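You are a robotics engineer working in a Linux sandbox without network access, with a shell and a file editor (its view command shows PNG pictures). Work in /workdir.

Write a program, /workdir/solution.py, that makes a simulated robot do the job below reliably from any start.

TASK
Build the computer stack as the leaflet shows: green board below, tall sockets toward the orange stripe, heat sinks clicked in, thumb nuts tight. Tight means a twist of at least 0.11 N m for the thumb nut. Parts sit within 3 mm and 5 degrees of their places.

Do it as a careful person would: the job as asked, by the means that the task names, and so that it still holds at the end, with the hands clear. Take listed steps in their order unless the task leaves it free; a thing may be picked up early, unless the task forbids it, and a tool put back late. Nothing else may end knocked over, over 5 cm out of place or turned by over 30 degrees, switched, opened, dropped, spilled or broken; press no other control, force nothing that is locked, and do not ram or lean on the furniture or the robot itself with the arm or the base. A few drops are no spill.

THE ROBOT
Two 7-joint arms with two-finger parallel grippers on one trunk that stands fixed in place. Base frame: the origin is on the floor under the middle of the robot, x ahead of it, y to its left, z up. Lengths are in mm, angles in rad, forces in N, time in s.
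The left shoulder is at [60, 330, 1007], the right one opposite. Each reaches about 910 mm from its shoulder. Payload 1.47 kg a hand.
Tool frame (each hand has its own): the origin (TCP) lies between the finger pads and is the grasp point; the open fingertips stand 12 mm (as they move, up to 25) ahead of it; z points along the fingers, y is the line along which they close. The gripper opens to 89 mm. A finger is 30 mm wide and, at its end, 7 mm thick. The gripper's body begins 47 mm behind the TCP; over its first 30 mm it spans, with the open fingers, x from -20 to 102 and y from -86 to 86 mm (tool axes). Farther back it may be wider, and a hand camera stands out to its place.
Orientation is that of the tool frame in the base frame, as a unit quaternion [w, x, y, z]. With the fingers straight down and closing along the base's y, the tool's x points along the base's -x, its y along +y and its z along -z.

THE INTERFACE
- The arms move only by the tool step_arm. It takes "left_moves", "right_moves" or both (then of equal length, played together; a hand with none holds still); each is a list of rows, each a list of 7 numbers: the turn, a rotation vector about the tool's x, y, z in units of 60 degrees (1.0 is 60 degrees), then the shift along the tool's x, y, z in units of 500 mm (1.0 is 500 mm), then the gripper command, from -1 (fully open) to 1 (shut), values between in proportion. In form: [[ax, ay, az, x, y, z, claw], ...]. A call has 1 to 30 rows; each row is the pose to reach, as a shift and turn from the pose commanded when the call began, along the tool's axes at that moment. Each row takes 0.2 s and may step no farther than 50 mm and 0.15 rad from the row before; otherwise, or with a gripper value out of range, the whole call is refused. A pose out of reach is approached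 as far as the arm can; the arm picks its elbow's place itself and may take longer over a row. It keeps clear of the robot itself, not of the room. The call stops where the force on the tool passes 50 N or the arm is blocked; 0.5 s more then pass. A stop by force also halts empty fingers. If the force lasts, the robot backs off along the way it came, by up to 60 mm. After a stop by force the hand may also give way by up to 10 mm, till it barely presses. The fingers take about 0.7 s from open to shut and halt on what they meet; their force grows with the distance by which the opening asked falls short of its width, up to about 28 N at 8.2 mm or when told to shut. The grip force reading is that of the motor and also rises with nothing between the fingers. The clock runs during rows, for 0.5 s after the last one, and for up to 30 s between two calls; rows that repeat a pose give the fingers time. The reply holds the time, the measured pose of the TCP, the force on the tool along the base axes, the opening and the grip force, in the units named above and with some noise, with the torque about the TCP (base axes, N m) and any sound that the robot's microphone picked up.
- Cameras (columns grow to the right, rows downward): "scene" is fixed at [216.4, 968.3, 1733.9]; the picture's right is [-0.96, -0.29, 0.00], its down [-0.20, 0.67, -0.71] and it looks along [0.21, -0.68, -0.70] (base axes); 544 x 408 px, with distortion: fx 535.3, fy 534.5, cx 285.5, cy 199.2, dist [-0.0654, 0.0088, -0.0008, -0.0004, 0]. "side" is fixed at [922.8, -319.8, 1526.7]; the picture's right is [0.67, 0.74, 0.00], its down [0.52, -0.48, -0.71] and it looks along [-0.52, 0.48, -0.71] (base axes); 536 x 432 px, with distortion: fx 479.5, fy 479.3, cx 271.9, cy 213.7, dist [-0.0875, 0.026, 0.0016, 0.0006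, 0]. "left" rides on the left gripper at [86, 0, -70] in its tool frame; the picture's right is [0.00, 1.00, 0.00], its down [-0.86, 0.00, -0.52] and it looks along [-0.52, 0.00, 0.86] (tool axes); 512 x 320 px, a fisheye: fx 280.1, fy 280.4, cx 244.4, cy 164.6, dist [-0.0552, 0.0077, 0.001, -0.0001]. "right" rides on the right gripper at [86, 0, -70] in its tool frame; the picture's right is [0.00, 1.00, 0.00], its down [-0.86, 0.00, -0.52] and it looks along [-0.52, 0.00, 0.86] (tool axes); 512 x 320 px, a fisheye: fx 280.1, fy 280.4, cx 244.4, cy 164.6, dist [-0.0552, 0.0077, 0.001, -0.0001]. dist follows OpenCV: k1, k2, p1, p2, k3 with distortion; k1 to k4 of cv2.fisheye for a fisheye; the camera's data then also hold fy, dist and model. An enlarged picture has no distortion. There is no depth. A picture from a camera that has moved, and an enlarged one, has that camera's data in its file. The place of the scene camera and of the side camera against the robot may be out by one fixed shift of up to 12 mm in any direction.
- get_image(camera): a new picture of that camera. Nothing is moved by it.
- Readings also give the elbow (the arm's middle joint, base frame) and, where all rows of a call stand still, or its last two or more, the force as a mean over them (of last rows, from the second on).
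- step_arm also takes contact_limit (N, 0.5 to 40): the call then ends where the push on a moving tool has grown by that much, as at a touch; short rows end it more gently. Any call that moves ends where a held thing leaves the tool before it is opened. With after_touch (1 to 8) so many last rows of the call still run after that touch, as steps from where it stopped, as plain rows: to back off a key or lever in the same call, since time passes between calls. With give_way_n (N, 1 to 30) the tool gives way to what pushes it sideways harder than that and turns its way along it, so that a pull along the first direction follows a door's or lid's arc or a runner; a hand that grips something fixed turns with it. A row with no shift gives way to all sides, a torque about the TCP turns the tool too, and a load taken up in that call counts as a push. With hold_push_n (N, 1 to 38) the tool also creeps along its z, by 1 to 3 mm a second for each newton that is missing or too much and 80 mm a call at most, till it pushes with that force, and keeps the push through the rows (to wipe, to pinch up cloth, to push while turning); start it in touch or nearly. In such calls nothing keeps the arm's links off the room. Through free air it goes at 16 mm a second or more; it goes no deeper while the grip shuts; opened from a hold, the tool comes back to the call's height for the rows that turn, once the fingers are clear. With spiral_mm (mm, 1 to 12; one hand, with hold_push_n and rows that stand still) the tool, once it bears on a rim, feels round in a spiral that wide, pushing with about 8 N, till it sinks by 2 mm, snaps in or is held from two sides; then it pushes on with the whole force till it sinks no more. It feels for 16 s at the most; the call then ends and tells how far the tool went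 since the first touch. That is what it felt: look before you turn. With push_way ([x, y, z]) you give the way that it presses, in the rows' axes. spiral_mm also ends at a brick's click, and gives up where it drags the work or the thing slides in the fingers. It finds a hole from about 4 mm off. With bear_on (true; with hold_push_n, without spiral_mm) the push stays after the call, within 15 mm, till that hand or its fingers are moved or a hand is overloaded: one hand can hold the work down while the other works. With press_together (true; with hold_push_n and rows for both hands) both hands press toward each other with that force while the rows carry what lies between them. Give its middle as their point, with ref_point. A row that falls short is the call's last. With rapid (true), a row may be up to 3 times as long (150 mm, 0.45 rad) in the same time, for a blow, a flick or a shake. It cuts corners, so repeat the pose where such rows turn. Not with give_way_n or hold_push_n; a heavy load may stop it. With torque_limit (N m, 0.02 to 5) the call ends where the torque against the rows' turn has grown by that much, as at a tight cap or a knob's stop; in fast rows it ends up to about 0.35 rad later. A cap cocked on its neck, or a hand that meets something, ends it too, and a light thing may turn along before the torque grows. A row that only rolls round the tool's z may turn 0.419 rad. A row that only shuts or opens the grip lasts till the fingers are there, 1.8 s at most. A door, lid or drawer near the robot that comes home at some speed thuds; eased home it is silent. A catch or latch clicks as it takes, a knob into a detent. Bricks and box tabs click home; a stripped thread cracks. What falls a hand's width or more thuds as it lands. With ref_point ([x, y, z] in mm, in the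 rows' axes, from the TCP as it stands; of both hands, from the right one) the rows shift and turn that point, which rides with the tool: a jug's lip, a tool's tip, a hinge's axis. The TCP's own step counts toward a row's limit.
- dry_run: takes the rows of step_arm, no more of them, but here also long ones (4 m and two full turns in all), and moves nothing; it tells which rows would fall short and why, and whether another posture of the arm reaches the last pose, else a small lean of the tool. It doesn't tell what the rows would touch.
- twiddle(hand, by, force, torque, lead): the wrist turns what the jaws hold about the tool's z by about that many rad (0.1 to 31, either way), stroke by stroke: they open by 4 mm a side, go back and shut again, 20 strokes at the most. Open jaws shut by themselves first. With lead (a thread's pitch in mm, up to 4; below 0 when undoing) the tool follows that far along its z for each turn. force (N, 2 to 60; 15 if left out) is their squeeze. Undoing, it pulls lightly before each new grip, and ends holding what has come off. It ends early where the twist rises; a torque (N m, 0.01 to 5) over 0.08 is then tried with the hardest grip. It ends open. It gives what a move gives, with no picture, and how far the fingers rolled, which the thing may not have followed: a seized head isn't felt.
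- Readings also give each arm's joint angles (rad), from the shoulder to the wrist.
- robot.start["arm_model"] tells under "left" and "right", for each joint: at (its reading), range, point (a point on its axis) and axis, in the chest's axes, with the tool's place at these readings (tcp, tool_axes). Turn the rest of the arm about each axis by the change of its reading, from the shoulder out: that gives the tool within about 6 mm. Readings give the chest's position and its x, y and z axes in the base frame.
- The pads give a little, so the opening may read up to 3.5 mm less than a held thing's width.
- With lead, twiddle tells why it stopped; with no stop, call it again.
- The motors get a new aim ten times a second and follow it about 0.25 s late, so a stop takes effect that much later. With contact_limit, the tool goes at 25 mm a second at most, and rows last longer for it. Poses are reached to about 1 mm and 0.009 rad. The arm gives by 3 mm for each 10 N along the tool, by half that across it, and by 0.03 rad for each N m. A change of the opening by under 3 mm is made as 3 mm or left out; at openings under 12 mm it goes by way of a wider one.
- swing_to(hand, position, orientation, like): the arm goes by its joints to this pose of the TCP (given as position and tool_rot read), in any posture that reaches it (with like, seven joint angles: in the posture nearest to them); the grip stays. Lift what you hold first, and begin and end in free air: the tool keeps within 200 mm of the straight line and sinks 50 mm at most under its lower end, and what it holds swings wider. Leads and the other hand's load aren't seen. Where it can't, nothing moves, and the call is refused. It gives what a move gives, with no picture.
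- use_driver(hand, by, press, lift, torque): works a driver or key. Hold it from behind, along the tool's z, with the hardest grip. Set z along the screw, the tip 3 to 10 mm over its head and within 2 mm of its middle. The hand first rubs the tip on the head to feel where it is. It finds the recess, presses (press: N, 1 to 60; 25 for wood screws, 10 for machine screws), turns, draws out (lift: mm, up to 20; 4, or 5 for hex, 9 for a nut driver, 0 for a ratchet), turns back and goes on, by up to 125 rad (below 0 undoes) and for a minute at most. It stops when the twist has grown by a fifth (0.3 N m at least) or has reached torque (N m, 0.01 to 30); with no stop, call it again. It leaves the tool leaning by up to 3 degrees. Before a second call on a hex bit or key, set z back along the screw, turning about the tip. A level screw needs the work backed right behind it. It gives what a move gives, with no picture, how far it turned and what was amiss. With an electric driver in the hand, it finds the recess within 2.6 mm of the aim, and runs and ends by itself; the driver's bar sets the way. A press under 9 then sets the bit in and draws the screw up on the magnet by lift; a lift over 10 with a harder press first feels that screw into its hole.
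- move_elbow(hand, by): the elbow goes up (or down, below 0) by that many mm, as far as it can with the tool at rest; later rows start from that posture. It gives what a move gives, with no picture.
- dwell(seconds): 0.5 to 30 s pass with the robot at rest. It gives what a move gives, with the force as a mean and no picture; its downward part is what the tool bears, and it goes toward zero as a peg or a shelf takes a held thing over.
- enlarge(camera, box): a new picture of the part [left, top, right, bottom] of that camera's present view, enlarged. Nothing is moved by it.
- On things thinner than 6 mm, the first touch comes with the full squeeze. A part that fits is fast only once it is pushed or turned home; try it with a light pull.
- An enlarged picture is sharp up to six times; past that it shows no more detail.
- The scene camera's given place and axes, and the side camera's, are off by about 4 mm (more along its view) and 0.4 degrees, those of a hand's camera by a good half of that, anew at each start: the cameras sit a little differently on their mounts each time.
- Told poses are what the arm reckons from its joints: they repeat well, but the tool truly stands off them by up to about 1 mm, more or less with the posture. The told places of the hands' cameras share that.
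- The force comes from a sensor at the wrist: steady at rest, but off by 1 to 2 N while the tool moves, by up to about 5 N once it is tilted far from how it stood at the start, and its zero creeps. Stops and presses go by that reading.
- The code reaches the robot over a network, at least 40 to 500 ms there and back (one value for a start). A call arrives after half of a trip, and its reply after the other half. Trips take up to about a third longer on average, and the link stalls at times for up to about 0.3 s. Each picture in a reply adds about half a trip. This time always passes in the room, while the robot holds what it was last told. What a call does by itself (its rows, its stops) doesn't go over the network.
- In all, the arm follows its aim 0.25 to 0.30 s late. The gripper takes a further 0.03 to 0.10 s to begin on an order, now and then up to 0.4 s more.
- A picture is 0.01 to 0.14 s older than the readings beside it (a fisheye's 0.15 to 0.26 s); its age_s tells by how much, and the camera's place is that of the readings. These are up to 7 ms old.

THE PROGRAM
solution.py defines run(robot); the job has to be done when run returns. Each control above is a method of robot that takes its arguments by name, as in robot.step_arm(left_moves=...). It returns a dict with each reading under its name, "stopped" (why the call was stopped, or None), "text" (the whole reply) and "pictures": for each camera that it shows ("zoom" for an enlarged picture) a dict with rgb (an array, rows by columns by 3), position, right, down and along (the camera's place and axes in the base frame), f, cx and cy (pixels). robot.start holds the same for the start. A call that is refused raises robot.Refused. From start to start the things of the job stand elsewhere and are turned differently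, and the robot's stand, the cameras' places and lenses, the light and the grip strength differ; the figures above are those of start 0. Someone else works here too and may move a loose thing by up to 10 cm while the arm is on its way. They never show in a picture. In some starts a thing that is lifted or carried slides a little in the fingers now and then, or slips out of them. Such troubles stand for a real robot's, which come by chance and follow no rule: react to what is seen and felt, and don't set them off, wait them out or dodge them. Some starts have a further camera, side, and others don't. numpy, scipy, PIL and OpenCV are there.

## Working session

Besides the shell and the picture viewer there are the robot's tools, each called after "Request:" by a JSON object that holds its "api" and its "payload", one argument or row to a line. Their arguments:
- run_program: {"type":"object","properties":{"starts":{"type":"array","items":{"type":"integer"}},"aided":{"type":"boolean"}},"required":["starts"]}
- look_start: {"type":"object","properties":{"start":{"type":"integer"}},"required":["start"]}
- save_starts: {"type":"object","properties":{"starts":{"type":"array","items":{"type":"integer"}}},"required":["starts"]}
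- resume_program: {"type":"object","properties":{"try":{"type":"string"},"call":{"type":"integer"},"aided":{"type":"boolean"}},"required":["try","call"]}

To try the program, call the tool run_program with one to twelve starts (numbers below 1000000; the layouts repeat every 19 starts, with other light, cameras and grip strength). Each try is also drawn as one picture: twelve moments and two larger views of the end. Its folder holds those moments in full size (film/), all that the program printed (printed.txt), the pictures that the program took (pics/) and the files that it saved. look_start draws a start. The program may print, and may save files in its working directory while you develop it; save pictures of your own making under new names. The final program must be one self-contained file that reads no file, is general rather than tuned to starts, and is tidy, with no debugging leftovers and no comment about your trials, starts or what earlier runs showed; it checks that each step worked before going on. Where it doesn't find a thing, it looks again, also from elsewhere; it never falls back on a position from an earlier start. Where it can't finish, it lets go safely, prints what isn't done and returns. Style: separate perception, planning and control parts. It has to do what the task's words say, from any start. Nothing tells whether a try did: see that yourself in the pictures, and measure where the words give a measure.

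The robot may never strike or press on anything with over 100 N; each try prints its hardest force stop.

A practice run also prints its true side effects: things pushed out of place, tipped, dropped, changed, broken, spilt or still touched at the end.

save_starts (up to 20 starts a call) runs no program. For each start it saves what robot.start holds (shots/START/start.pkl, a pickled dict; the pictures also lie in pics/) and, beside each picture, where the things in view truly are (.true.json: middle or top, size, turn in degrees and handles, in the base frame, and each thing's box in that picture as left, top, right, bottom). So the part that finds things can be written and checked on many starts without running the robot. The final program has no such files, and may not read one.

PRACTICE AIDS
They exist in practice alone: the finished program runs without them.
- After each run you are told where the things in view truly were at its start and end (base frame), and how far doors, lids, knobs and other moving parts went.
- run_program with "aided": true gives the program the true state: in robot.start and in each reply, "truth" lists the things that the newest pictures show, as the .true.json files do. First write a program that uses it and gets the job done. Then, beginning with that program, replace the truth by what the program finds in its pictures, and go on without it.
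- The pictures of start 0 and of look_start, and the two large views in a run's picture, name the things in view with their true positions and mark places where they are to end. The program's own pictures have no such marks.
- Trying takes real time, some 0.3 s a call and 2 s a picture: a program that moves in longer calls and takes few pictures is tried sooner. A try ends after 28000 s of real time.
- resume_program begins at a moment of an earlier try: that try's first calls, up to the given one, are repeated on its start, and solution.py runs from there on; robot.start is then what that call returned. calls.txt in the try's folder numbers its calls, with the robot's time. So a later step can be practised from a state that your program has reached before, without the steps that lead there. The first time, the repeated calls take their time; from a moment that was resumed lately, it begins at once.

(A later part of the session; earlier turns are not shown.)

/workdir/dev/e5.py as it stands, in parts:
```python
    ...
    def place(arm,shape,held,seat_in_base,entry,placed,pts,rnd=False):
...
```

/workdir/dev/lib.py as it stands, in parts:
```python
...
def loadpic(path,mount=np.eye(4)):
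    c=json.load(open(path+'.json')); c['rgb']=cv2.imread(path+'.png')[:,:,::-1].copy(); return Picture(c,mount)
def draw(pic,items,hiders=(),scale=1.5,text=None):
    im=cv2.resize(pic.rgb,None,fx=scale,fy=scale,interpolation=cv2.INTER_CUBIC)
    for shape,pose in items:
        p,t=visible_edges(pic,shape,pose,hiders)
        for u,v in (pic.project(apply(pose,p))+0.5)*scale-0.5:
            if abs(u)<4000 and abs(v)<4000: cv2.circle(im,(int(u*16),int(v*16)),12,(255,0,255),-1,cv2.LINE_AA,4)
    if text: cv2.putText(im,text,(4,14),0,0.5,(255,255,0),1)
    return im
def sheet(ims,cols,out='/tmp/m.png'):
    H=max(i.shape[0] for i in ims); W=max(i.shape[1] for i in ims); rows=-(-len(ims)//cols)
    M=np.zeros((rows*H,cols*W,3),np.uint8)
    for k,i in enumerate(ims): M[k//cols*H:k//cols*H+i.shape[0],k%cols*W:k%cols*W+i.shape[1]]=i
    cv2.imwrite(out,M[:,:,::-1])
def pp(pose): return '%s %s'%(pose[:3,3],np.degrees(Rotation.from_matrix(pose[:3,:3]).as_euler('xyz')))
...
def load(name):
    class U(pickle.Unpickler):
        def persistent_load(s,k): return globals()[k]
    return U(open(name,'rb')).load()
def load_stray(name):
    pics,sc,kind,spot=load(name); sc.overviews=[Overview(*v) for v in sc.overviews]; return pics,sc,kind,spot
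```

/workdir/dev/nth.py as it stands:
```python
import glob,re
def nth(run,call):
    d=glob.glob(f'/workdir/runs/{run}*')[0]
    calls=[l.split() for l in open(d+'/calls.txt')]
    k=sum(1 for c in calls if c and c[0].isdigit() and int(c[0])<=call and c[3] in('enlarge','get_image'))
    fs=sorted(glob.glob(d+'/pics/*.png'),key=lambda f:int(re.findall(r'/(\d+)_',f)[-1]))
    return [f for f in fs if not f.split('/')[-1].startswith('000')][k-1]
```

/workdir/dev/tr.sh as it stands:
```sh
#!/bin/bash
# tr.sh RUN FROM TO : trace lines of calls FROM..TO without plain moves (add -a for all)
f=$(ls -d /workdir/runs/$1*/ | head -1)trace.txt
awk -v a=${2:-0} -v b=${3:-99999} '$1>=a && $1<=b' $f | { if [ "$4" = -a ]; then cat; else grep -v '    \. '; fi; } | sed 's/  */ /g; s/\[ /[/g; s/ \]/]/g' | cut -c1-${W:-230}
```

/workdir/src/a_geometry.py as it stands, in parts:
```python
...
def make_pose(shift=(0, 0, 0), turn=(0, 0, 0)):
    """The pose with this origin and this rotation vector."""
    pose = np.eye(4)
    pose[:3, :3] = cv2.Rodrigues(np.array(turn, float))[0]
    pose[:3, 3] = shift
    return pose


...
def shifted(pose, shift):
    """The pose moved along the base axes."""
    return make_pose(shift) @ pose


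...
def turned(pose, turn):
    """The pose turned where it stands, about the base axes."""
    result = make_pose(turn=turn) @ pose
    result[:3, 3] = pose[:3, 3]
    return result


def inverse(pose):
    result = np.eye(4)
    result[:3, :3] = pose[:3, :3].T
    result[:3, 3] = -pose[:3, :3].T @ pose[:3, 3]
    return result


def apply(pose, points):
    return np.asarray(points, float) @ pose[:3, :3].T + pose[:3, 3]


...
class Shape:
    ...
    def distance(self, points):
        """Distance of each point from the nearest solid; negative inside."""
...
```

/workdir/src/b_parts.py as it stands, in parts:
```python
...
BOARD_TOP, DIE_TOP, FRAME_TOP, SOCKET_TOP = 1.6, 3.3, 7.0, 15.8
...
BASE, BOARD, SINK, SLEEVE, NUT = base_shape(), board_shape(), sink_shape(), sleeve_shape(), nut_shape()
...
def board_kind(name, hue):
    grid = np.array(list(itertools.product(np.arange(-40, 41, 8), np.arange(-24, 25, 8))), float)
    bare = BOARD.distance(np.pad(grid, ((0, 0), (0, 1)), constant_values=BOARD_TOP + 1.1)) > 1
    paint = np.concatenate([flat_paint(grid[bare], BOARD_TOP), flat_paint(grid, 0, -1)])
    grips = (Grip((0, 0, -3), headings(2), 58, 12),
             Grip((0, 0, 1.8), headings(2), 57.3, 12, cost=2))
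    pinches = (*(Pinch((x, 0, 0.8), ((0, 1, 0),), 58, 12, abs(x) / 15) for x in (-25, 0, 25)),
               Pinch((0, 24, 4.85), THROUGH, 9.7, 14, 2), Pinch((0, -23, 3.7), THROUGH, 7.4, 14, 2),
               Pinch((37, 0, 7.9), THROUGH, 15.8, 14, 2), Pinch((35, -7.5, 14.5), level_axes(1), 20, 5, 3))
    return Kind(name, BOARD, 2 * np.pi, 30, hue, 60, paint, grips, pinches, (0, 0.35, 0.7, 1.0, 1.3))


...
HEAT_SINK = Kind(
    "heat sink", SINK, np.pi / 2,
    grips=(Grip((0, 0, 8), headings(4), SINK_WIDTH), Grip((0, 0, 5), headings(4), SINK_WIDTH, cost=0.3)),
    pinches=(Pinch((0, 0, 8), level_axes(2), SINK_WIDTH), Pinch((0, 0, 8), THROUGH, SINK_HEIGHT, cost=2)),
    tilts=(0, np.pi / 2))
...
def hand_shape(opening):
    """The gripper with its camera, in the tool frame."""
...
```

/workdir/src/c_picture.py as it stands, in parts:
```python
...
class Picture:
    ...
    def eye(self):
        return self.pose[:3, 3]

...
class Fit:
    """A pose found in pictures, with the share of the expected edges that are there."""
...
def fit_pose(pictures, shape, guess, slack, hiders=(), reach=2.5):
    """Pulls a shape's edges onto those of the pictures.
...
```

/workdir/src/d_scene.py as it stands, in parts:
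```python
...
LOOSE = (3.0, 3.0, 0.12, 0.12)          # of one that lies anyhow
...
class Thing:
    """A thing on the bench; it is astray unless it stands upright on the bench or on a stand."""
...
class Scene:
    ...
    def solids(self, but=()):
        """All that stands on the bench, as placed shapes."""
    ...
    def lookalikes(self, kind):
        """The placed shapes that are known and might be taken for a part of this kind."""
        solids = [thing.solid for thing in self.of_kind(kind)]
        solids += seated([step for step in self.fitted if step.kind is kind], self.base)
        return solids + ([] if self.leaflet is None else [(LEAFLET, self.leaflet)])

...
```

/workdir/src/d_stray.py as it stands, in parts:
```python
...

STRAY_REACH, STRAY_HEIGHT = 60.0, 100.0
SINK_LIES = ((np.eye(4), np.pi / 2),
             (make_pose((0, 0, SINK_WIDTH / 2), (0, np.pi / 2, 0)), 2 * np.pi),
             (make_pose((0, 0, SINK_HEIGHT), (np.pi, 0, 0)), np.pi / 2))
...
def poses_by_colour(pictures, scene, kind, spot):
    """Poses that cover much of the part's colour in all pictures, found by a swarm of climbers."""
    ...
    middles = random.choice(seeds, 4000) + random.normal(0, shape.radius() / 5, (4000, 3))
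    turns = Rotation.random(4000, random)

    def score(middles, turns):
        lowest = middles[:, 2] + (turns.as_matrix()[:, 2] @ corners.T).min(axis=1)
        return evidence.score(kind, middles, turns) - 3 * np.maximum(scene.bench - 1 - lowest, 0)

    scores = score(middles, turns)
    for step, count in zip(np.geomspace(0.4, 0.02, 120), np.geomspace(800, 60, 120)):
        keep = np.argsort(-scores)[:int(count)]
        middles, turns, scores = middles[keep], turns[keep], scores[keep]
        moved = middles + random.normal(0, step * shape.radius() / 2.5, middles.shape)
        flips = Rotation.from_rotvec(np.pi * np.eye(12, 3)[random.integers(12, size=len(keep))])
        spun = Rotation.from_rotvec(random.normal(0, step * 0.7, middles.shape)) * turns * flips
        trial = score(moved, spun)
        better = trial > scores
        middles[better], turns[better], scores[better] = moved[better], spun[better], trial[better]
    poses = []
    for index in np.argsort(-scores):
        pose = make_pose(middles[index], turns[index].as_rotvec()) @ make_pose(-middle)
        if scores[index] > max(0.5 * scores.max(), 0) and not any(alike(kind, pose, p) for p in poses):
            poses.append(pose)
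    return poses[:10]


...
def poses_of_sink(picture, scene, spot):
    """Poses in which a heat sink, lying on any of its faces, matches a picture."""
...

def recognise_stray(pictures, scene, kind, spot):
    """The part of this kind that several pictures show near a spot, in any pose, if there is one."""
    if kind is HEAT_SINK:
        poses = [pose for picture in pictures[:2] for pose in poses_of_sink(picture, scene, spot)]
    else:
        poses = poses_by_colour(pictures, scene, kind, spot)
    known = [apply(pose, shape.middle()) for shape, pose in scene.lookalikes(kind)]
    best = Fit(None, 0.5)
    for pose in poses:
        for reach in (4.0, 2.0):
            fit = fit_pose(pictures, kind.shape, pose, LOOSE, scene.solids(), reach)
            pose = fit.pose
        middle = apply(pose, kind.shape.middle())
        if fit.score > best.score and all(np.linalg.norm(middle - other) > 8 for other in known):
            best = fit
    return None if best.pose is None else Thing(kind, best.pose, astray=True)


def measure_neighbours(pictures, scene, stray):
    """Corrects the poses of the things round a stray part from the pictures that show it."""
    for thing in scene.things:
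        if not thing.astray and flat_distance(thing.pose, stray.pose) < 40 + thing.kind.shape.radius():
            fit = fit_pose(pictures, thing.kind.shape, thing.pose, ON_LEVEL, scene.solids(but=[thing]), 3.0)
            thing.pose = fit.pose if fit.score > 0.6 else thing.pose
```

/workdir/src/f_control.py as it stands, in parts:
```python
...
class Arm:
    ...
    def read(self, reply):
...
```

View /tmp/m.png

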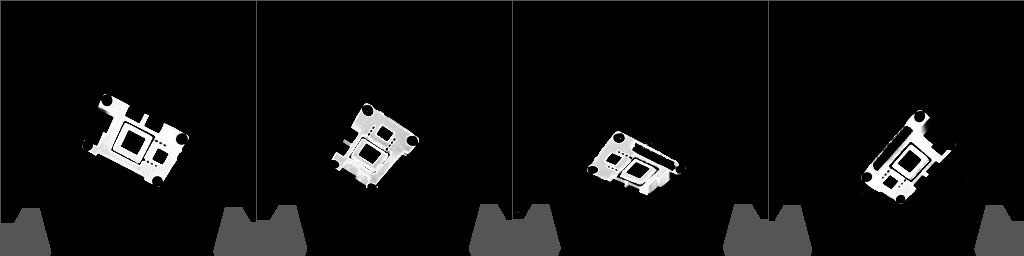

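```bash
cd /workdir && python3 - <<'EOF'
p='src/b_parts.py'; s=open(p).read()
s=s.replace("""    grid = np.array(list(itertools.product(np.arange(-40, 41, 8), np.arange(-24, 25, 8))), float)
    bare = BOARD.distance(np.pad(grid, ((0, 0), (0, 1)), constant_values=BOARD_TOP + 1.1)) > 1
""","""    grid = np.array(list(itertools.product(np.arange(-42, 43, 7), np.arange(-26, 27, 6.5))))
    bare = BOARD.distance(np.pad(grid, ((0, 0), (0, 1)), constant_values=BOARD_TOP + 1)) > 0.3
""")
open(p,'w').write(s)
p='src/d_stray.py'; s=open(p).read()
old=s[s.index("def recognise_stray("):s.index("def measure_neighbours(")]
new='''def flipped(kind, pose):
    """The pose, and those that are turned over or end for end in the same place."""
    middle = make_pose(kind.paint[:, 0].mean(axis=0))
    return [pose @ middle @ make_pose(turn=turn) @ inverse(middle) for turn in FLIPS]


def recognise_stray(pictures, scene, kind, spot):
    """The part of this kind that several pictures show near a spot, in any pose, if there is one."""
    shape, random = kind.shape, np.random.default_rng(0)
    known = [apply(pose, other.middle()) for other, pose in scene.lookalikes(kind)]

    def polished(pose):
        for reach in (4.0, 2.0):
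            fit = fit_pose(pictures, shape, pose, LOOSE, scene.solids(), reach)
            pose = fit.pose
        twin = any(np.linalg.norm(apply(pose, shape.middle()) - other) < 8 for other in known)
        return Fit(pose, 0.0 if twin else fit.score)

    if kind is HEAT_SINK:
        poses = (pose for picture in pictures[:2] for pose in poses_of_sink(picture, scene, spot))
    else:
        poses = (twin for pose in poses_by_colour(pictures, scene, kind, spot) for twin in flipped(kind, pose))
    best = Fit(None, 0.25)
    for pose in poses:
        best = max(best, polished(pose), key=lambda fit: fit.score)
        if best.score > 0.8:
            break
    for _ in range(30):
        if best.pose is not None and best.score < 0.8:
            shaken = shifted(turned(best.pose, random.normal(0, 0.1, 3)), random.normal(0, 2.5, 3))
            best = max(best, polished(shaken), key=lambda fit: fit.score)
    return Thing(kind, best.pose, astray=True) if best.score > 0.55 else None


'''
s=s.replace(old,new)
s=s.replace("""        flips = Rotation.from_rotvec(np.pi * np.eye(12, 3)[random.integers(12, size=len(keep))])
        spun = Rotation.from_rotvec(random.normal(0, step * 0.7, middles.shape)) * turns * flips
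""","""        spun = Rotation.from_rotvec(random.normal(0, step * 0.7, middles.shape)) * turns
""")
s=s.replace("np.geomspace(0.4, 0.02, 120), np.geomspace(800, 60, 120)","np.geomspace(0.4, 0.02, 90), np.geomspace(800, 60, 90)")
s=s.replace("    return poses[:10]\n","    return poses[:6]\n")
s=s.replace("STRAY_REACH, STRAY_HEIGHT = 60.0, 100.0\n","STRAY_REACH, STRAY_HEIGHT = 60.0, 100.0\nFLIPS = np.pi * np.eye(4, 3, -1)\n")
open(p,'w').write(s)
EOF
cat > dev/st.py <<'EOF'
import sys,time
exec(open('/workdir/dev/lib.py').read())
ims=[]
for f in sys.argv[1:]:
    pics,sc,kind,spot=load_stray(f); t0=time.time()
    r=recognise_stray(pics,sc,kind,spot); t=time.time()-t0
    print(f[5:],kind.name,r and pp(r.pose),r and '%.2f'%fit_pose(pics,kind.shape,r.pose,LOOSE,sc.solids(),1.).score,'%.1fs'%t,flush=True)
    ims+=[cv2.resize(draw(p,[(kind.shape,r.pose)] if r else [],sc.solids(),1.0),None,fx=.7,fy=.7,interpolation=cv2.INTER_AREA) for p in pics[:2]]
sheet(ims,4)
EOF
python3 dev/st.py runs/026_start20/stray_1*.pkl runs/026_start23/stray_[12]*.pkl runs/022*/stray_*.pkl runs/026_start2[128]/stray*.pkl
```

```text
026_start20/stray_156.pkl green board [453.36  92.26 757.67] [  0.31  22.48 -91.17] 0.85 2.6s
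026_start20/stray_165.pkl green board [453.67  92.43 757.91] [  0.23  22.54 -91.16] 0.85 2.5s
026_start20/stray_177.pkl green board None None 13.0s
026_start23/stray_142.pkl green board [618.52  79.56 754.16] [  7.9   13.1  166.01] 0.89 2.5s
026_start23/stray_218.pkl green board None None 11.0s
026_start23/stray_229.pkl green board [612.33  82.26 752.4 ] [  6.2   12.03 163.29] 0.88 2.3s
026_start23/stray_241.pkl green board [612.04  82.03 752.99] [  6.33  12.21 163.32] 0.87 2.3s
022_start43/stray_57.pkl green board [418.35  22.34 782.2 ] [122.56   2.46   9.73] 0.74 11.2s
026_start22/stray_478.pkl heat sink [446.52 138.89 802.53] [ -9.   -10.04  11.49] 0.87 7.4s
026_start22/stray_802.pkl thumb nut [442.89  62.42 748.51] [ 89.26 -58.12  -6.  ] 0.79 2.9s
026_start22/stray_863.pkl thumb nut [561.52 183.55 749.62] [ 90.06 -11.61  29.71] 0.93 0.8s
026_start28/stray_347.pkl sleeve [553.1  104.95 757.31] [ 91.42  15.86 -37.56] 0.69 4.6s
026_start28/stray_726.pkl thumb nut [627.86  78.57 795.29] [   0.29    0.54 -106.55] 0.65 7.4s
```

```bash
cd /workdir && W=190 dev/tr.sh 026_start21 372 402 | cut -c1-190; echo ...; W=190 dev/tr.sh 026_start21 441 460 -a | head -40
```

```text
 372 575.6 fit_pose SLEEVE 0.98 [416.27 -93.93 748.72][0.02 0. -0.] d [0.11 -0.05 0.] 0.0s
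 373 578.1 > insert sleeve 4 
 378 586.1 l step 3 {'contact_limit': 8} [484.5 22.3 868.] F [0.1 0.4 -0.2] Tz 0.0 w 10.5 q7 -0.6 e1257 
 378 586.1 > check_load
 379 586.1 fit_pose SLEEVE 0.59 [484.87 22.21 825.52][0.4 -1.61 9.06] d [-0.01 -0.02 0.] 0.0s
 379 586.1 match SLEEVE 0.88 [488.7 16.42 823.03][-3.75 -1.12 14.82] d [3.83 -5.82 -2.49] 0.1s
 379 586.1 < check_load [7.13 0.86 44.97][176.12 0.57 -66.01]
 380 586.1 match STACK 0.62 [456.32 57.63 740.57][0.05 0.12 -20.65] d [-0.24 -0.45 -0.15] 0.5s
 380 586.1 match STACK 0.59 [456.41 57.49 740.74][0.07 0.08 -20.75] d [-0.15 -0.59 0.02] 0.5s
 380 586.1 fit_pose BASE 0.61 [456.2 58.06 740.72][-0.1 0.03 -20.76] d [-0.23 0.56 -0.] 0.0s
 382 590.9 l step 3 {'contact_limit': 6} [482.1 25.4 853.3] F [-0.5 1. -0.5] Tz 0.0 w 10.5 q7 -0.6 e1248 
 383 594.8 l step 18 {'contact_limit': 6} [482.3 26.8 828.6] F [-1.7 3.5 0.8] Tz 0.0 w 10.5 q7 -0.7 e1238 stopped in row 15 (left hand): TOUCH 
 383 594.8 load in goal [0.37 1.71 18.89][0.33 0.37 0.4]
 384 597.3 l step 10 {'contact_limit': 7} [482.3 26.8 828.6] F [-1.9 3.5 1.3] Tz 0.0 w 10.5 q7 -0.7 e1239 stopped in row 8 (left hand): TOUCH 
 384 597.3 load in goal [0.4 1.72 18.89][0.33 0.36 0.66]
 385 598.5 l step 11 {'contact_limit': 4} [482.2 26.7 828.6] F [-1.9 3.6 1.7] Tz 0.0 w 10.5 q7 -0.7 e1239 stopped in row 2 (left hand): TOUCH 
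 385 598.5 > check_load
 386 598.5 fit_pose SLEEVE 0.84 [484.17 23.9 783.22][0.52 0.4 9.53] d [-0.09 0.42 0.] 0.0s
 386 598.5 < check_load [6.73 0.7 45.01][176.3 0.39 -65.99]
 386 598.5 load in goal [0.35 2.07 18.9][0.52 0.4 0.29]
 387 600.4 > check_load
 388 600.4 fit_pose SLEEVE 0.85 [484.86 20.11 825.48][0.64 -0.36 8.85] d [0.23 -0.17 0.] 0.0s
 388 600.4 < check_load [7. 0.6 44.99][177.24 0.64 -66.01]
 389 600.4 match STACK 0.68 [456.76 57.09 740.8][0.02 0.06 -20.83] d [0.56 -0.98 0.08] 0.5s
 389 600.4 match STACK 0.65 [456.76 57.09 740.81][0.04 0.02 -20.92] d [0.57 -0.97 0.09] 0.5s
 389 600.4 fit_pose BASE 0.55 [456.51 57.61 740.72][-0.1 -0.02 -20.78] d [-0.23 0.49 0.] 0.0s
 391 605.3 l step 3 {'contact_limit': 6} [482.6 25.8 853.] F [0. 0.4 0.2] Tz 0.01 w 10.5 q7 -0.6 e1251 
 393 610.7 l step 18 {'contact_limit': 6} [481.4 26.8 828.8] F [-1.7 2.6 1.7] Tz 0.0 w 10.5 q7 -0.7 e1242 stopped in row 15 (left hand): TOUCH 
 393 610.7 load in goal [-0.67 1.32 19.19][-0.11 0.36 -0.45]
 394 613.8 l step 10 {'contact_limit': 7} [481.5 26.9 828.8] F [-2.5 2.9 2.4] Tz 0.0 w 10.5 q7 -0.7 e1242 stopped in row 10 (left hand): TOUCH 
 394 613.8 load in goal [-0.62 1.34 19.2][-0.2 0.43 -0.45]
 395 615.1 l step 11 {'contact_limit': 4} [481.5 26.8 828.7] F [-2.1 2.8 2.] Tz 0.0 w 10.5 q7 -0.7 e1242 stopped in row 3 (left hand): TOUCH 
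 395 615.1 > check_load
 396 615.1 fit_pose SLEEVE 0.80 [483.19 22.8 783.4][0.6 1.36 9.03] d [-0.48 0.13 0.] 0.0s
 396 615.1 < check_load [6.63 0.93 45.01][177.8 -0.34 -65.97]
 396 615.1 load in goal [-1.02 1.65 19.08][0.6 1.36 -0.19]
 397 617.1 > check_load
 398 617.1 fit_pose SLEEVE 0.73 [484.97 20.75 825.2][0.49 -0.45 9.35] d [-0.62 0.37 0.] 0.0s
 398 617.1 match SLEEVE 0.88 [484.41 21.07 825.6][2. 0.39 15.09] d [-1.17 0.69 0.4] 0.1s
 398 617.1 < check_load [5.39 1.52 44.64][179.95 -1.23 -71.68]
 399 617.1 match STACK 0.66 [456.57 57.29 740.78][0. 0.08 -20.8] d [0.06 -0.32 0.06] 0.5s
 399 617.1 match STACK 0.64 [456.59 57.29 740.81][0.03 0.04 -20.9] d [0.07 -0.32 0.09] 0.6s
 399 617.1 fit_pose BASE 0.55 [456.4 57.84 740.72][-0.09 0. -20.82] d [-0.18 0.53 0.] 0.0s
 401 622.4 l step 4 {'contact_limit': 6} [483.5 25.3 856.8] F [0.2 0.4 0.6] Tz 0.01 w 10.5 q7 -0.7 e1259 stopped in row 4 (left hand): TOUCH 
...
 441 690.5 l step 10 {'contact_limit': 7} [481.9 28.6 828.8] F [-0.1 -0.2 1.] Tz -0.01 w 10.5 q7 -0.7 e1260 stopped in row 9 (left hand): TOUCH 
 441 690.5 load in goal [1.46 0.2 22.27][0.12 0.07 0.3]
 442 691.9 l step 13 {'contact_limit': 4} [481.9 28.6 828.8] F [0.1 0.1 0.8] Tz 0.0 w 10.5 q7 -0.7 e1260 stopped in row 3 (left hand): TOUCH 
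 442 691.9 > check_load
 443 691.9 fit_pose SLEEVE 0.74 [486.15 22.38 786.59][0.49 -0.07 9.5] d [0.25 0.43 0.] 0.0s
 443 691.9 match SLEEVE 0.95 [484.65 26.88 783.61][4.37 0.24 6.64] d [-1.26 4.92 -2.98] 0.1s
 443 691.9 < check_load [0.87 0.6 45.29][-174.36 -3.75 -68.85]
 443 691.9 load in goal [1.01 5.26 19.29][4.37 0.24 -2.55]
 443 691.9 !! insert the sleeve 4 does not go in
 443 691.9 !! bring the sleeve 4 does not go in
 443 691.9 > take_stock sleeve 4
 443 691.9 > free_hand
 443 691.9 > put_down
 443 691.9 > redirect 
 443 691.9 < redirect L cost 2.5 tip (0, 0, 0) at [481.9 28.6 828.8][-177.18 -2.45 -62.22] -> [301.84 65.97 785.61][-178.54 -6.61 -68.75]
 444 694.2 . l step 3 [481.2 28.6 891.2] F [-0.1 0.1 0.1] Tz 0.0 w 10.5 q7 -0.6 e1278 
 445 695.4 . l step 2 [481.3 28.7 891.] F [0. 0. 0.] Tz 0.0 w 10.5 q7 -0.6 e1278 
 446 697.6 . l step 7 [302.4 67.2 890.1] F [0.2 0. -0.1] Tz 0.0 w 10.5 q7 -0.1 e1290 
 447 698.9 . l step 2 [302.5 65.7 891.2] F [0.2 0.4 0.1] Tz -0.01 w 10.5 q7 -0.1 e1290 
 448 702.3 l step 7 {'contact_limit': 8} [301.8 66.2 825.9] F [-0.1 0.2 0.1] Tz 0.0 w 10.5 q7 -0.2 e1301 
 449 706.4 l step 16 {'contact_limit': 3} [301.7 65.9 794.8] F [-0.2 0. 0.1] Tz 0.01 w 10.5 q7 -0.3 e1302 
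 450 708.4 l step 15 {'contact_limit': 2.5} [302. 65.5 791.7] F [-0.3 0.5 0.6] Tz 0.0 w 10.5 q7 -0.3 e1302 stopped in row 6 (left hand): TOUCH 
 451 709.8 . l step 2 [302.1 65.3 791.7] F [-0.1 0.1 0.3] Tz 0.0 w 20.3 q7 -0.3 e1302 
 452 711.7 . l step 5 [298.4 69.9 836.5] F [-0.1 -0.1 0.] Tz 0.0 w 20.3 q7 -0.2 e1299 
 453 713.0 . l step 2 [298.7 69.9 866.8] F [0. 0.4 -0.1] Tz -0.01 w 20.6 q7 -0.1 e1295 
 454 714.8 . l step 2 [298.8 69.8 866.8] F [0. 0.3 -0.2] Tz -0.01 w 88.5 q7 -0.1 e1295 
 454 714.8 > overlook sleeve 4
 455 717.1 . l step 7 [484.3 22. 890.6] F [-0.2 0.1 -0.2] Tz 0.0 w 88.5 q7 -0.2 e1268 
 456 718.3 . l step 2 [484.7 21.7 890.6] F [-0.2 -0.3 0.] Tz -0.01 w 88.5 q7 -0.2 e1267 
 457 718.3 match STACK 0.64 [456.63 57.4 740.57][0.14 0.09 -20.9] d [0.07 -0.42 -0.15] 0.4s
 457 718.3 match STACK 0.63 [456.66 57.35 740.63][0.12 0.08 -20.95] d [0.09 -0.46 -0.09] 0.5s
 457 718.3 fit_pose BASE 0.66 [456.43 58. 740.72][-0.06 -0.04 -20.85] d [-0.29 0.73 -0.01] 0.0s
 457 718.3 > seen_height sleeve 4
 458 718.3 match STACK 0.58 [456.12 57.93 739.79][0.15 0.18 -20.8] d [-0.31 -0.07 -0.94] 0.5s
 458 718.3 match STACK 0.58 [456.67 57.34 740.65][0.14 0.09 -20.95] d [0.24 -0.66 -0.07] 0.5s
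 458 718.3 fit_pose BASE 0.68 [456.48 57.92 740.72][-0.08 -0.04 -20.86] d [-0.14 0.48 -0.01] 0.0s
 459 718.3 fit_pose SLEEVE 0.33 [484.24 21.29 763.76][-0.35 -0.17 -20.86] d [-0.13 -0.31 -0.57] 0.0s
 459 718.3 fit_pose SLEEVE 0.32 [484.32 21.43 768.57][0.23 -0.44 -20.86] d [-0.05 -0.17 -0.75] 0.0s
 459 718.3 fit_pose SLEEVE 0.37 [484.38 21.65 777.03][0.3 -0.55 -20.86] d [0. 0.05 0.2] 0.0s
 459 718.3 fit_pose SLEEVE 0.39 [484.34 21.59 778.95][0.13 0.03 -20.86] d [-0.04 -0.01 -0.38] 0.0s
```

```bash
cd /workdir && cat > dev/pp.py <<'EOF'
import sys,cv2,numpy as np
exec(open('/workdir/dev/nth.py').read())
ims=[cv2.imread(nth(sys.argv[1],int(c))) for c in sys.argv[2:]]
ims=[cv2.resize(i,None,fx=380/max(i.shape),fy=380/max(i.shape),interpolation=cv2.INTER_AREA) for i in ims]
ims=[np.pad(i,((0,382-i.shape[0]),(0,382-i.shape[1]),(0,0))) for i in ims]
for i,c in zip(ims,sys.argv[2:]): cv2.putText(i,c,(4,16),0,.6,(0,255,255),1)
while len(ims)%4 and len(ims)>4: ims.append(ims[0]*0)
cv2.imwrite('/tmp/m.png',np.vstack([np.hstack(ims[k:k+4]) for k in range(0,len(ims),4)]))
EOF
python3 dev/pp.py 026_start21 372 379 380 386 388 398 443 459;  W=190 dev/tr.sh 026_start21 460 476 -a | grep -v "fit_pose\|match" | head -30
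```

```text
 460 723.3 . l step 2 [484.7 21.7 890.6] F [-0.1 0. -0.1] Tz -0.01 w 88.5 q7 -0.2 e1267 
 460 723.3 > survey
 461 725.5 . l step 7 [600.2 30.1 1060.5] F [0.4 0.2 0.4] Tz 0.0 w 88.5 q7 0.3 e1212 
 472 737.1 . l step 13 [479.6 200.7 1061.1] F [0.1 0.1 0.3] Tz -0.01 w 88.5 q7 1.6 e1288 
 473 738.4 . l step 2 [480.5 199.4 1061.4] F [0.1 -0.2 0.3] Tz 0.0 w 88.5 q7 1.6 e1288 
 474 739.6 . l step 2 [479.8 200.2 1060.4] F [0.3 0.1 0.2] Tz -0.01 w 88.5 q7 1.6 e1289 
 476 744.6 . l step 18 [479.1 -50.1 1061.1] F [0.2 0.2 0.1] Tz 0.0 w 88.5 q7 0.2 e1230 
```

View /tmp/m.png

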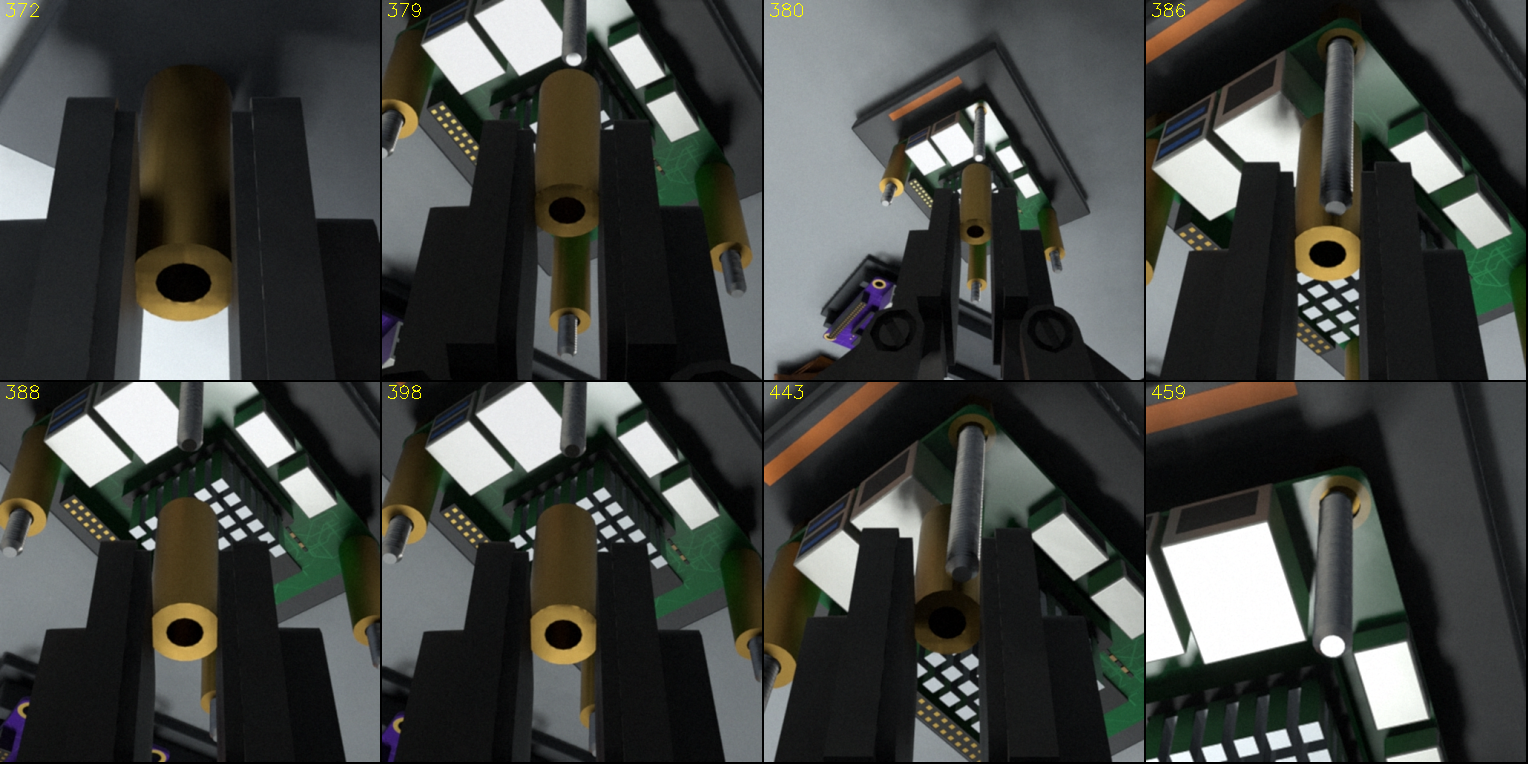

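```bash
cd /workdir && cat > /tmp/v.py <<'EOF'
exec(open('/workdir/dev/lib.py').read()); exec(open('/workdir/dev/nth.py').read())
import sys
run='026_start21'
sc,arms=load(sorted(glob.glob(f'runs/{run}/state_3*.pkl'))[-1]); mount=arms[0][1]
st=pickle.load(open('shots/2/start.pkl','rb'))
class R: start=st
A=Arm(R,'left')
for call in (379,388,398,443):
    pic=loadpic(nth(run,call)[:-4],mount); tool=pic.told@inverse(A.camera); pic.hand=[(hand_shape(10),tool)]
    for z in range(40,58,2):
        g=tool@make_pose((0,0.6,z),(np.pi,0,0))
        f=fit_pose([pic],SLEEVE,g,(1.,3.,.05,.05),(),2.0)
        print(call,z,pp(inverse(tool)@f.pose),'%.2f'%f.score)
EOF
python3 /tmp/v.py
```

```text
379 40 [ 0.2   0.1  40.07] [-179.34    1.38    0.01] 0.44
379 42 [ 0.12 -0.11 41.8 ] [-179.12   -0.34   -0.  ] 0.55
379 44 [ 0.44 -0.18 44.54] [-178.83    1.57    0.02] 0.58
379 46 [ 0.46 -0.3  46.83] [-179.46    0.73    0.  ] 0.64
379 48 [ 1.14 -0.4  49.08] [-177.46    4.45    0.1 ] 0.70
379 50 [ 0.72 -0.27 49.43] [179.83   0.32  -0.  ] 1.00
379 52 [ 0.07 -0.4  50.33] [-177.96   -3.16   -0.07] 0.62
379 54 [ 0.8  -0.31 53.78] [-179.74    1.97    0.  ] 0.65
379 56 [ 0.13 -0.22 54.88] [179.69  -1.55   0.  ] 0.54
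388 40 [ 0.09 -0.03 40.01] [-179.72    1.27    0.  ] 0.24
388 42 [ 0.08 -0.08 42.25] [179.06   0.78  -0.01] 0.42
388 44 [ 0.61 -0.14 44.67] [-179.63    1.65    0.01] 0.28
388 46 [ 0.71 -0.3  46.83] [-179.44    1.29    0.01] 0.56
388 48 [ 0.26 -0.39 47.46] [-177.36    0.54    0.01] 0.60
388 50 [ 0.14 -0.03 48.58] [179.38  -2.36   0.01] 0.84
388 52 [ 0.04 -0.37 51.93] [-178.09   -0.35   -0.01] 0.45
388 54 [ 0.38 -0.02 53.59] [179.73   0.56  -0.  ] 0.56
388 56 [-0.07  0.   55.83] [179.39   0.34  -0.  ] 0.47
398 40 [ 0.37 -0.   40.54] [179.29   1.68  -0.01] 0.32
398 42 [ 0.35 -0.13 41.88] [179.37   0.91  -0.  ] 0.34
398 44 [ 0.61 -0.22 45.36] [-179.09    2.5     0.02] 0.61
398 46 [-0.12 -0.28 46.31] [-179.3    -0.87   -0.01] 0.65
398 48 [ 0.15 -0.15 47.8 ] [-178.24    0.75    0.01] 0.46
398 50 [ 0.75  0.03 47.91] [179.24  -2.43   0.02] 0.83
398 52 [ 0.3  -0.02 52.17] [-178.98    0.96    0.01] 0.59
398 54 [ 0.09 -0.01 53.32] [179.72  -0.64   0.  ] 0.60
398 56 [ 0.28  0.14 55.7 ] [179.09   0.43  -0.01] 0.51
443 40 [ 0.23  0.13 40.93] [-179.06    1.87    0.01] 0.66
443 42 [ 0.09  0.1  41.93] [-179.37    1.57    0.01] 0.67
443 44 [-0.02  0.11 44.17] [-179.28    0.01    0.  ] 0.65
443 46 [ 0.12  0.17 45.62] [-179.76   -0.47   -0.  ] 0.71
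443 48 [-0.02  0.05 48.54] [-179.51    0.51    0.  ] 0.60
443 50 [ 0.5   0.38 47.33] [178.71  -3.38   0.04] 0.70
443 52 [-0.1  -0.05 52.09] [-179.03    0.     -0.  ] 0.63
443 54 [ 0.23  0.14 53.66] [-179.87   -0.3    -0.  ] 0.55
443 56 [-0.07  0.21 55.47] [179.72  -0.82   0.  ] 0.59
```

```bash
cd /workdir && python3 - <<'EOF'
import glob,re,collections,numpy as np
S=collections.defaultdict(list); bad=[]
for f in sorted(glob.glob('runs/02[0136]_*/trace.txt')):
    L=open(f).read().split('\n')
    for i,l in enumerate(L):
        if '> check_load' in l and 'fit_pose' in L[i+1]:
            w=L[i+1].split(); S[w[3]].append(float(w[4]))
            if 'match' in L[i+2]: bad.append((f[5:16],re.sub(r'\s+',' ',L[i+1])[:32],re.sub(r'\s+',' ',L[i+2])[-72:]))
for k,v in S.items(): print(k,len(v),np.percentile(v,[1,5,10,25,50,75]).round(2))
for b in bad:
    if '026_start21' not in b[0]: print(*b)
EOF
```

```text
BOARD 97 [0.44 0.7  0.79 0.83 0.87 0.9 ]
SINK 92 [0.55 0.85 0.9  0.93 0.96 0.98]
SLEEVE 204 [0.74 0.83 0.9  0.97 0.99 1.  ]
NUT 168 [0.84 0.92 0.93 0.95 0.96 0.98]
020_start44  87 126.4 fit_pose BOARD 0.74 [3 0.88 [326.28 30.47 826.49][ 0.09 -0.4 -157.83] d [-0.86 -0.17 0.83] 0.2s
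020_start44  283 386.4 fit_pose BOARD 0.57 [ .87 [327.25 29.97 825.24][ -0.08 2.06 -157.57] d [ 0.19 0.76 -1.21] 0.4s
020_start44  312 424.4 fit_pose SINK 0.97 [3 NK 0.98 [328.57 30.49 821.25][ 0.14 0.11 22.24] d [ 0.3 0.71 -0.27] 0.1s
020_start44  502 1085.1 fit_pose NUT 0.73 [2 UT 0.99 [283.47 36.19 801.89][ 3.19 4.09 -5.97] d [-1.33 1.37 1.56] 0.0s
020_start45  337 471.8 fit_pose NUT 0.92 [47 UT 0.90 [478.61 92.61 825.83][ 0.86 -1.69 25.66] d [0.74 0.99 0.5 ] 0.1s
020_start46  88 158.6 fit_pose BOARD 0.87 [3  0.87 [334.66 102.01 825.43][ -0.13 0.07 111.1 ] d [-0.3 0.67 0.32] 0.2s
020_start49  468 1051.4 fit_pose NUT 0.97 [3 T 0.97 [360.72 62.38 825.72][ 0.56 1.55 -3.97] d [-1.03 0.29 -0.1 ] 0.0s
021_start43  160 248.8 fit_pose SLEEVE 1.00  EVE 1.00 [451.39 70.93 827.67][ 1.11 0.05 26.54] d [0.14 0.23 1.35] 0.0s
021_start43  168 262.3 fit_pose SLEEVE 1.00   0.97 [452.32 70.86 765.77][-0.18 -0.51 26.43] d [ 1.31 -0.37 0.29] 0.0s
021_start43  279 421.0 fit_pose BOARD 0.79 [ D 0.82 [425.98 33.22 826.25][ 0.21 -0.05 26.48] d [-0.36 0.75 0.41] 0.9s
021_start43  490 1019.0 fit_pose NUT 0.95 [3 UT 0.93 [379.42 36.96 800.95][ 1.39 1.52 23.04] d [-0.74 0.06 0.42] 0.0s
021_start51  326 436.4 fit_pose SINK 0.97 [4 0.97 [429.01 57.61 821.09][ 0.61 0.25 136.61] d [-0.97 -0.48 -0.24] 0.1s
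021_start51  427 706.7 fit_pose NUT 0.96 [43 T 0.94 [438.19 100.95 800.94][ 0.35 -0.3 9.42] d [-0.27 -0.05 0.92] 0.1s
021_start51  519 1114.7 fit_pose NUT 0.97 [3 UT 0.97 [383.47 45.73 825.62][ 1.73 0.67 15.13] d [-0.38 1.23 0.4 ] 0.0s
023_start53  85 141.9 fit_pose BOARD 0.87 [5 0.91 [556.66 141.56 826.18][ -0.43 0.26 144.92] d [-0.21 0.78 0.74] 0.1s
023_start54  123 178.6 fit_pose SINK 0.55 [3 0.96 [342.87 110.32 788.06][ 0.25 0.07 -0.63] d [-0.09 -0.39 -1.87] 0.1s
023_start54  279 382.8 fit_pose BOARD 0.44 [ 89 [342.99 109.71 823.2 ][ -0.18 0.56 -90.3 ] d [-0.03 -0.86 -1.85] 0.1s
023_start54  288 396.2 fit_pose BOARD 0.64 [ D 0.90 [343.4 109.4 797.43][ 0.14 2.74 -90.45] d [ 0.18 0.15 -0.88] 0.2s
023_start54  512 1146.6 fit_pose NUT 0.97 [3 NUT 1.00 [321.04 71.51 825.95][0.14 0.02 0.08] d [ 0.83 -0.71 0.23] 0.1s
023_start55  195 308.5 fit_pose SLEEVE 0.75  VE 1.00 [402.7 10.94 765.49][ 1.51 1.88 -9.48] d [ 0.43 -0.23 1.46] 0.0s
023_start55  278 429.4 fit_pose BOARD 0.89 [ RD 0.90 [435.28 42.54 825.57][-0.32 0.27 74.05] d [-0.56 0.51 0.43] 0.2s
023_start56  440 615.5 fit_pose NUT 0.95 [53  0.94 [533.86 80.42 800.21][-0.25 -0.02 -0.61] d [ 0.7 -0.14 -0.42] 0.1s
023_start57  80 125.3 fit_pose BOARD 0.85 [4 0.85 [431.44 108.2 824.76][ -0.05 -0.23 138.28] d [-0.51 1.06 0.15] 0.2s
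023_start57  399 699.9 fit_pose NUT 0.95 [47 T 0.97 [474.52 99.91 825.18][-0.47 0.85 12.43] d [-1.23 0.16 -0.24] 0.1s
023_start58  96 152.7 fit_pose BOARD 0.66 [5 .92 [537.08 1.65 826.16][ -0.19 -0.66 -122.26] d [-0.77 -1.61 1.94] 0.2s
023_start58  284 429.2 fit_pose SLEEVE 0.96  VE 0.95 [495.66 -16.93 825.71][ 0.43 0.22 -4.89] d [-0.6 0.15 0.49] 0.1s
023_start58  312 469.5 fit_pose BOARD 0.89 [ D 0.89 [539.73 1.2 824.58][ -0.15 -0.18 -123.13] d [0.95 0.44 0.13] 0.2s
023_start58  319 480.1 fit_pose BOARD 0.85 [ D 0.90 [538.46 1.49 794.14][ 0.1 0.32 -121.66] d [-0.29 -0.29 0.66] 0.2s
023_start59  91 144.8 fit_pose BOARD 0.92 [4  0.93 [455.12 58.23 826.03][ -0.05 0.4 -21.05] d [-0.68 -0.01 0.33] 0.1s
023_start59  164 254.8 fit_pose SLEEVE 0.94  VE 0.94 [500.73 66.34 826.54][ 0.09 0.1 33.26] d [-0.51 -0.38 0.52] 0.0s
023_start59  279 429.9 fit_pose BOARD 0.94 [ 0.93 [455.54 57.03 825.41][ 0.03 0.22 -20.59] d [-0.94 -0.15 -0.09] 0.2s
023_start59  366 571.4 fit_pose SINK 0.99 [4 K 0.99 [456.88 57.59 821.82][ 0.38 1.05 158.5 ] d [ 0.5 -1.17 0.19] 0.1s
023_start59  406 636.3 fit_pose NUT 0.95 [50 h NUT 0.95 [501.74 69.39 826.67][1.58 0.54 6.13] d [-0.4 0.97 0.15] 0.1s
023_start59  457 856.1 fit_pose NUT 0.98 [41 UT 0.99 [414.37 51.55 826.11][ 1.23 0.13 -24.17] d [1.29 0.39 0.59] 0.1s
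023_start59  577 1328.9 fit_pose NUT 0.96 [4 UT 0.97 [485.94 23.07 801.27][ 0.01 -0.5 14.94] d [-0.12 0.02 1.13] 0.1s
023_start60  453 808.3 fit_pose NUT 0.97 [41 0.97 [410.29 181.59 825.4 ][ -1.22 0.42 -32.14] d [-0.74 -0.9 0.48] 0.0s
023_start61  90 174.8 fit_pose BOARD 0.42 [6 0.51 [602.53 -8.9 825.91][ -0.08 4.19 128.04] d [ 0.56 -0.44 -0.45] 0.8s
023_start61  144 242.2 fit_pose BOARD 0.71 [  0.80 [601.95 -8.27 827.14][ -0.2 -0.35 127.91] d [-0.48 1.08 0.97] 0.7s
023_start61  157 263.0 fit_pose BOARD 0.82 [ D 0.84 [602.58 -9.1 764.52][ 0.26 0.21 128.12] d [ 0.59 0.12 -0.45] 0.7s
023_start61  196 320.8 fit_pose SINK 0.56 [6 K 0.93 [601.29 -9.14 786.5 ][ 0.21 -0.3 38.6 ] d [-0.02 0.35 -3.82] 0.1s
023_start61  335 503.4 fit_pose SLEEVE 1.00  VE 0.99 [596.12 34.22 826.98][-1.55 2.42 10.62] d [-0.72 -0.8 0.86] 0.0s
023_start61  363 548.3 fit_pose BOARD 0.85 [ .88 [601.47 -11.29 826.77][ -0.39 0.45 128.41] d [-0.58 -0.77 0.51] 0.2s
023_start62  86 151.4 fit_pose BOARD 0.75 [4 ARD 0.87 [426.95 32.1 826.56][ 0.41 0.01 26.9 ] d [-0.25 0.12 0.9 ] 0.2s
023_start62  216 356.3 fit_pose SLEEVE 0.99  E 0.99 [406.11 -6.93 828.26][ 0.7 -0.03 -5.95] d [ 1.67 -0.06 1.54] 0.0s
023_start62  411 821.5 fit_pose NUT 0.96 [40 T 0.98 [403.46 -5.46 826.65][ 1.02 -0.89 59.33] d [-0.16 0.87 0.33] 0.1s
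023_start62  465 1040.2 fit_pose NUT 0.98 [3 UT 0.97 [382.07 34.85 825.38][-0.17 -0.13 23.35] d [0.81 0.61 0.16] 0.0s
023_start63  220 331.7 fit_pose SLEEVE 1.00   1.00 [370.93 20.25 825.65][ -0.31 1.1 -13.67] d [-0.49 -0.82 0.43] 0.0s
023_start63  319 477.6 fit_pose BOARD 0.89 [ .88 [325.31 28.91 824.41][ -0.06 -0.21 -157.9 ] d [-0.94 0.37 0.02] 0.2s
023_start63  346 517.5 fit_pose SINK 0.52 [3 INK 0.96 [326.02 29.81 816.37][ 0.1 0.27 22.22] d [-1.3 0.05 -3.45] 0.2s
023_start63  428 780.9 fit_pose NUT 0.98 [35 T 0.98 [353.99 65.15 824.41][-1.3 0.35 58.01] d [ 0.73 -0.48 -0.42] 0.1s
023_start66  78 156.2 fit_pose BOARD 0.92 [5 93 [597.48 106.88 824.47][ -0.07 -0.2 142.55] d [ 0.05 -0.71 -0.36] 0.1s
023_start66  244 416.9 fit_pose SLEEVE 0.99  EVE 1.00 [645.01 103.1 826.57][ 0.86 -0.19 25.22] d [1.4 0.82 1.44] 0.1s
023_start66  752 1559.1 fit_pose NUT 0.97 [6 UT 0.97 [614.04 65.2 825.36][ 0.18 -1.05 22.55] d [-0.25 0.97 0.44] 0.1s
026_start22  138 191.9 fit_pose SINK 0.95 [4 K 0.99 [435.56 144.37 767.12][-2.19 0.56 3.56] d [-0.36 0.67 -1.81] 0.1s
026_start22  275 367.9 fit_pose SLEEVE 1.00  VE 1.00 [409.02 181.45 825.31][ 0.81 -0.07 0.91] d [ 0.96 0. -0.21] 0.0s
026_start22  937 1719.9 fit_pose NUT 0.99 [4  NUT 0.98 [414.15 106.06 825.56][1.15 0.16 7.01] d [0.06 1.08 0.34] 0.0s
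026_start28  138 207.1 fit_pose BOARD 0.83 [ D 0.91 [597.36 108.02 762.54][ 0.14 0.01 141.66] d [-0.2 0.36 0.7 ] 0.1s
026_start28  501 682.3 fit_pose SLEEVE 0.99  E 0.98 [583.02 150.38 825.22][-0.79 0.66 19.25] d [ 0.77 -0.97 1. ] 0.0s
026_start28  632 873.4 fit_pose NUT 0.99 [55 T 1.00 [552.1 111.81 825.87][-3.27 1.15 16.12] d [ 0.15 -1.58 0.15] 0.0s
026_start28  784 1238.9 fit_pose NUT 0.73 [6 T 0.95 [641.83 103.45 800.85][ 3.37 3.95 24.65] d [-1.09 0.44 0.82] 0.1s
```

```bash
cd /workdir && W=150 dev/tr.sh 026_start21 476 496 -a | grep -v "fit_pose\|match" | head -42
```

```text
 476 744.6 . l step 18 [479.1 -50.1 1061.1] F [0.2 0.2 0.1] Tz 0.0 w 88.5 q7 0.2 e1230 
 477 745.8 . l step 6 [479.1 -64.6 1060.6] F [-0.5 0.1 -0.3] Tz 0.0 w 88.5 q7 0.2 e1197 
 478 746.9 . l step 5 [478.9 -66. 1060.7] F [-0.2 0.1 -0.1] Tz 0.0 w 88.5 q7 0.2 e1197 
 479 748.0 . l step 5 [478.6 -65.9 1060.7] F [-0.4 -0.1 0.] Tz -0.01 w 88.5 q7 0.2 e1197 
 479 748.0 !! survey the arm does not get there
 479 748.0 !! look_for_parts the arm does not get there
 479 748.0 !! take_stock the arm does not get there
 479 748.0 > take_stock sleeve 4
 479 748.0 > free_hand
 480 749.3 . l step 2 [478.7 -65.9 1060.6] F [-0.2 0.1 -0.1] Tz 0.0 w 88.5 q7 0.2 e1197 
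 481 750.3 . l step 5 [478.5 -66.1 1063.9] F [-0.1 -0.3 -0.1] Tz -0.01 w 88.5 q7 0.2 e1194 
 482 751.4 . l step 4 [480.5 -64.3 1067.7] F [0. -0.2 0.] Tz 0.0 w 88.5 q7 0.2 e1195 
 483 752.4 . l step 4 [480.2 -63.9 1071.1] F [0.1 0. -0.4] Tz 0.0 w 88.5 q7 0.2 e1196 
 483 752.4 !! free_hand the arm does not get there
 483 752.4 !! take_stock the arm does not get there
 483 752.4 > take_stock sleeve 4
 483 752.4 > free_hand
 484 753.6 . l step 2 [480.3 -64. 1070.9] F [0.2 0.1 -0.5] Tz -0.01 w 88.5 q7 0.2 e1196 
 485 754.9 . l step 5 [479.2 -61.8 1081.6] F [0. -0.1 -0.3] Tz 0.0 w 88.5 q7 0.2 e1199 
 486 756.0 . l step 4 [479.3 -61.4 1082.5] F [-0.1 0.1 0.] Tz -0.01 w 88.5 q7 0.2 e1204 
 487 757.0 . l step 4 [479.4 -61.5 1085.] F [0. -0.1 -0.1] Tz 0.0 w 88.5 q7 0.2 e1205 
 487 757.0 !! free_hand the arm does not get there
 487 757.0 !! take_stock the arm does not get there
 487 757.0 > take_stock sleeve 4
 487 757.0 > free_hand
 488 758.3 . l step 2 [479.2 -61.6 1084.8] F [0.2 -0.2 0.1] Tz -0.01 w 88.5 q7 0.2 e1205 
 489 759.4 . l step 5 [480. -60.6 1087.7] F [0.2 0.1 -0.2] Tz 0.0 w 88.5 q7 0.2 e1211 
 490 760.4 . l step 4 [480.5 -59.1 1090.9] F [-0.1 0.3 0.1] Tz 0.0 w 88.5 q7 0.1 e1211 
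 491 761.5 . l step 4 [481.2 -58.6 1093.6] F [-0.4 0.1 0.1] Tz -0.01 w 88.5 q7 0.1 e1211 
 491 761.5 !! free_hand the arm does not get there
 491 761.5 !! take_stock the arm does not get there
 491 761.5 > take_stock sleeve 4
 491 761.5 > free_hand
 492 762.8 . l step 2 [481.3 -58.6 1093.5] F [-0.3 0.1 0.1] Tz 0.0 w 88.5 q7 0.1 e1211 
 493 763.8 . l step 5 [481.2 -58.3 1095.7] F [0. -0.1 -0.1] Tz -0.01 w 88.5 q7 0.1 e1211 
 494 764.9 . l step 4 [482. -57.9 1098.9] F [-0.2 0.1 0.] Tz 0.0 w 88.5 q7 0.1 e1213 
 495 765.9 . l step 4 [482. -56.1 1102.] F [-0.1 0.3 0.2] Tz 0.0 w 88.5 q7 0.1 e1213 
 495 765.9 !! free_hand the arm does not get there
 495 765.9 !! take_stock the arm does not get there
 495 765.9 > take_stock sleeve 4
 495 765.9 > free_hand
 496 767.2 . l step 2 [482.1 -56.1 1101.9] F [-0.1 0.2 0.3] Tz 0.0 w 88.5 q7 0.1 e1213 
```

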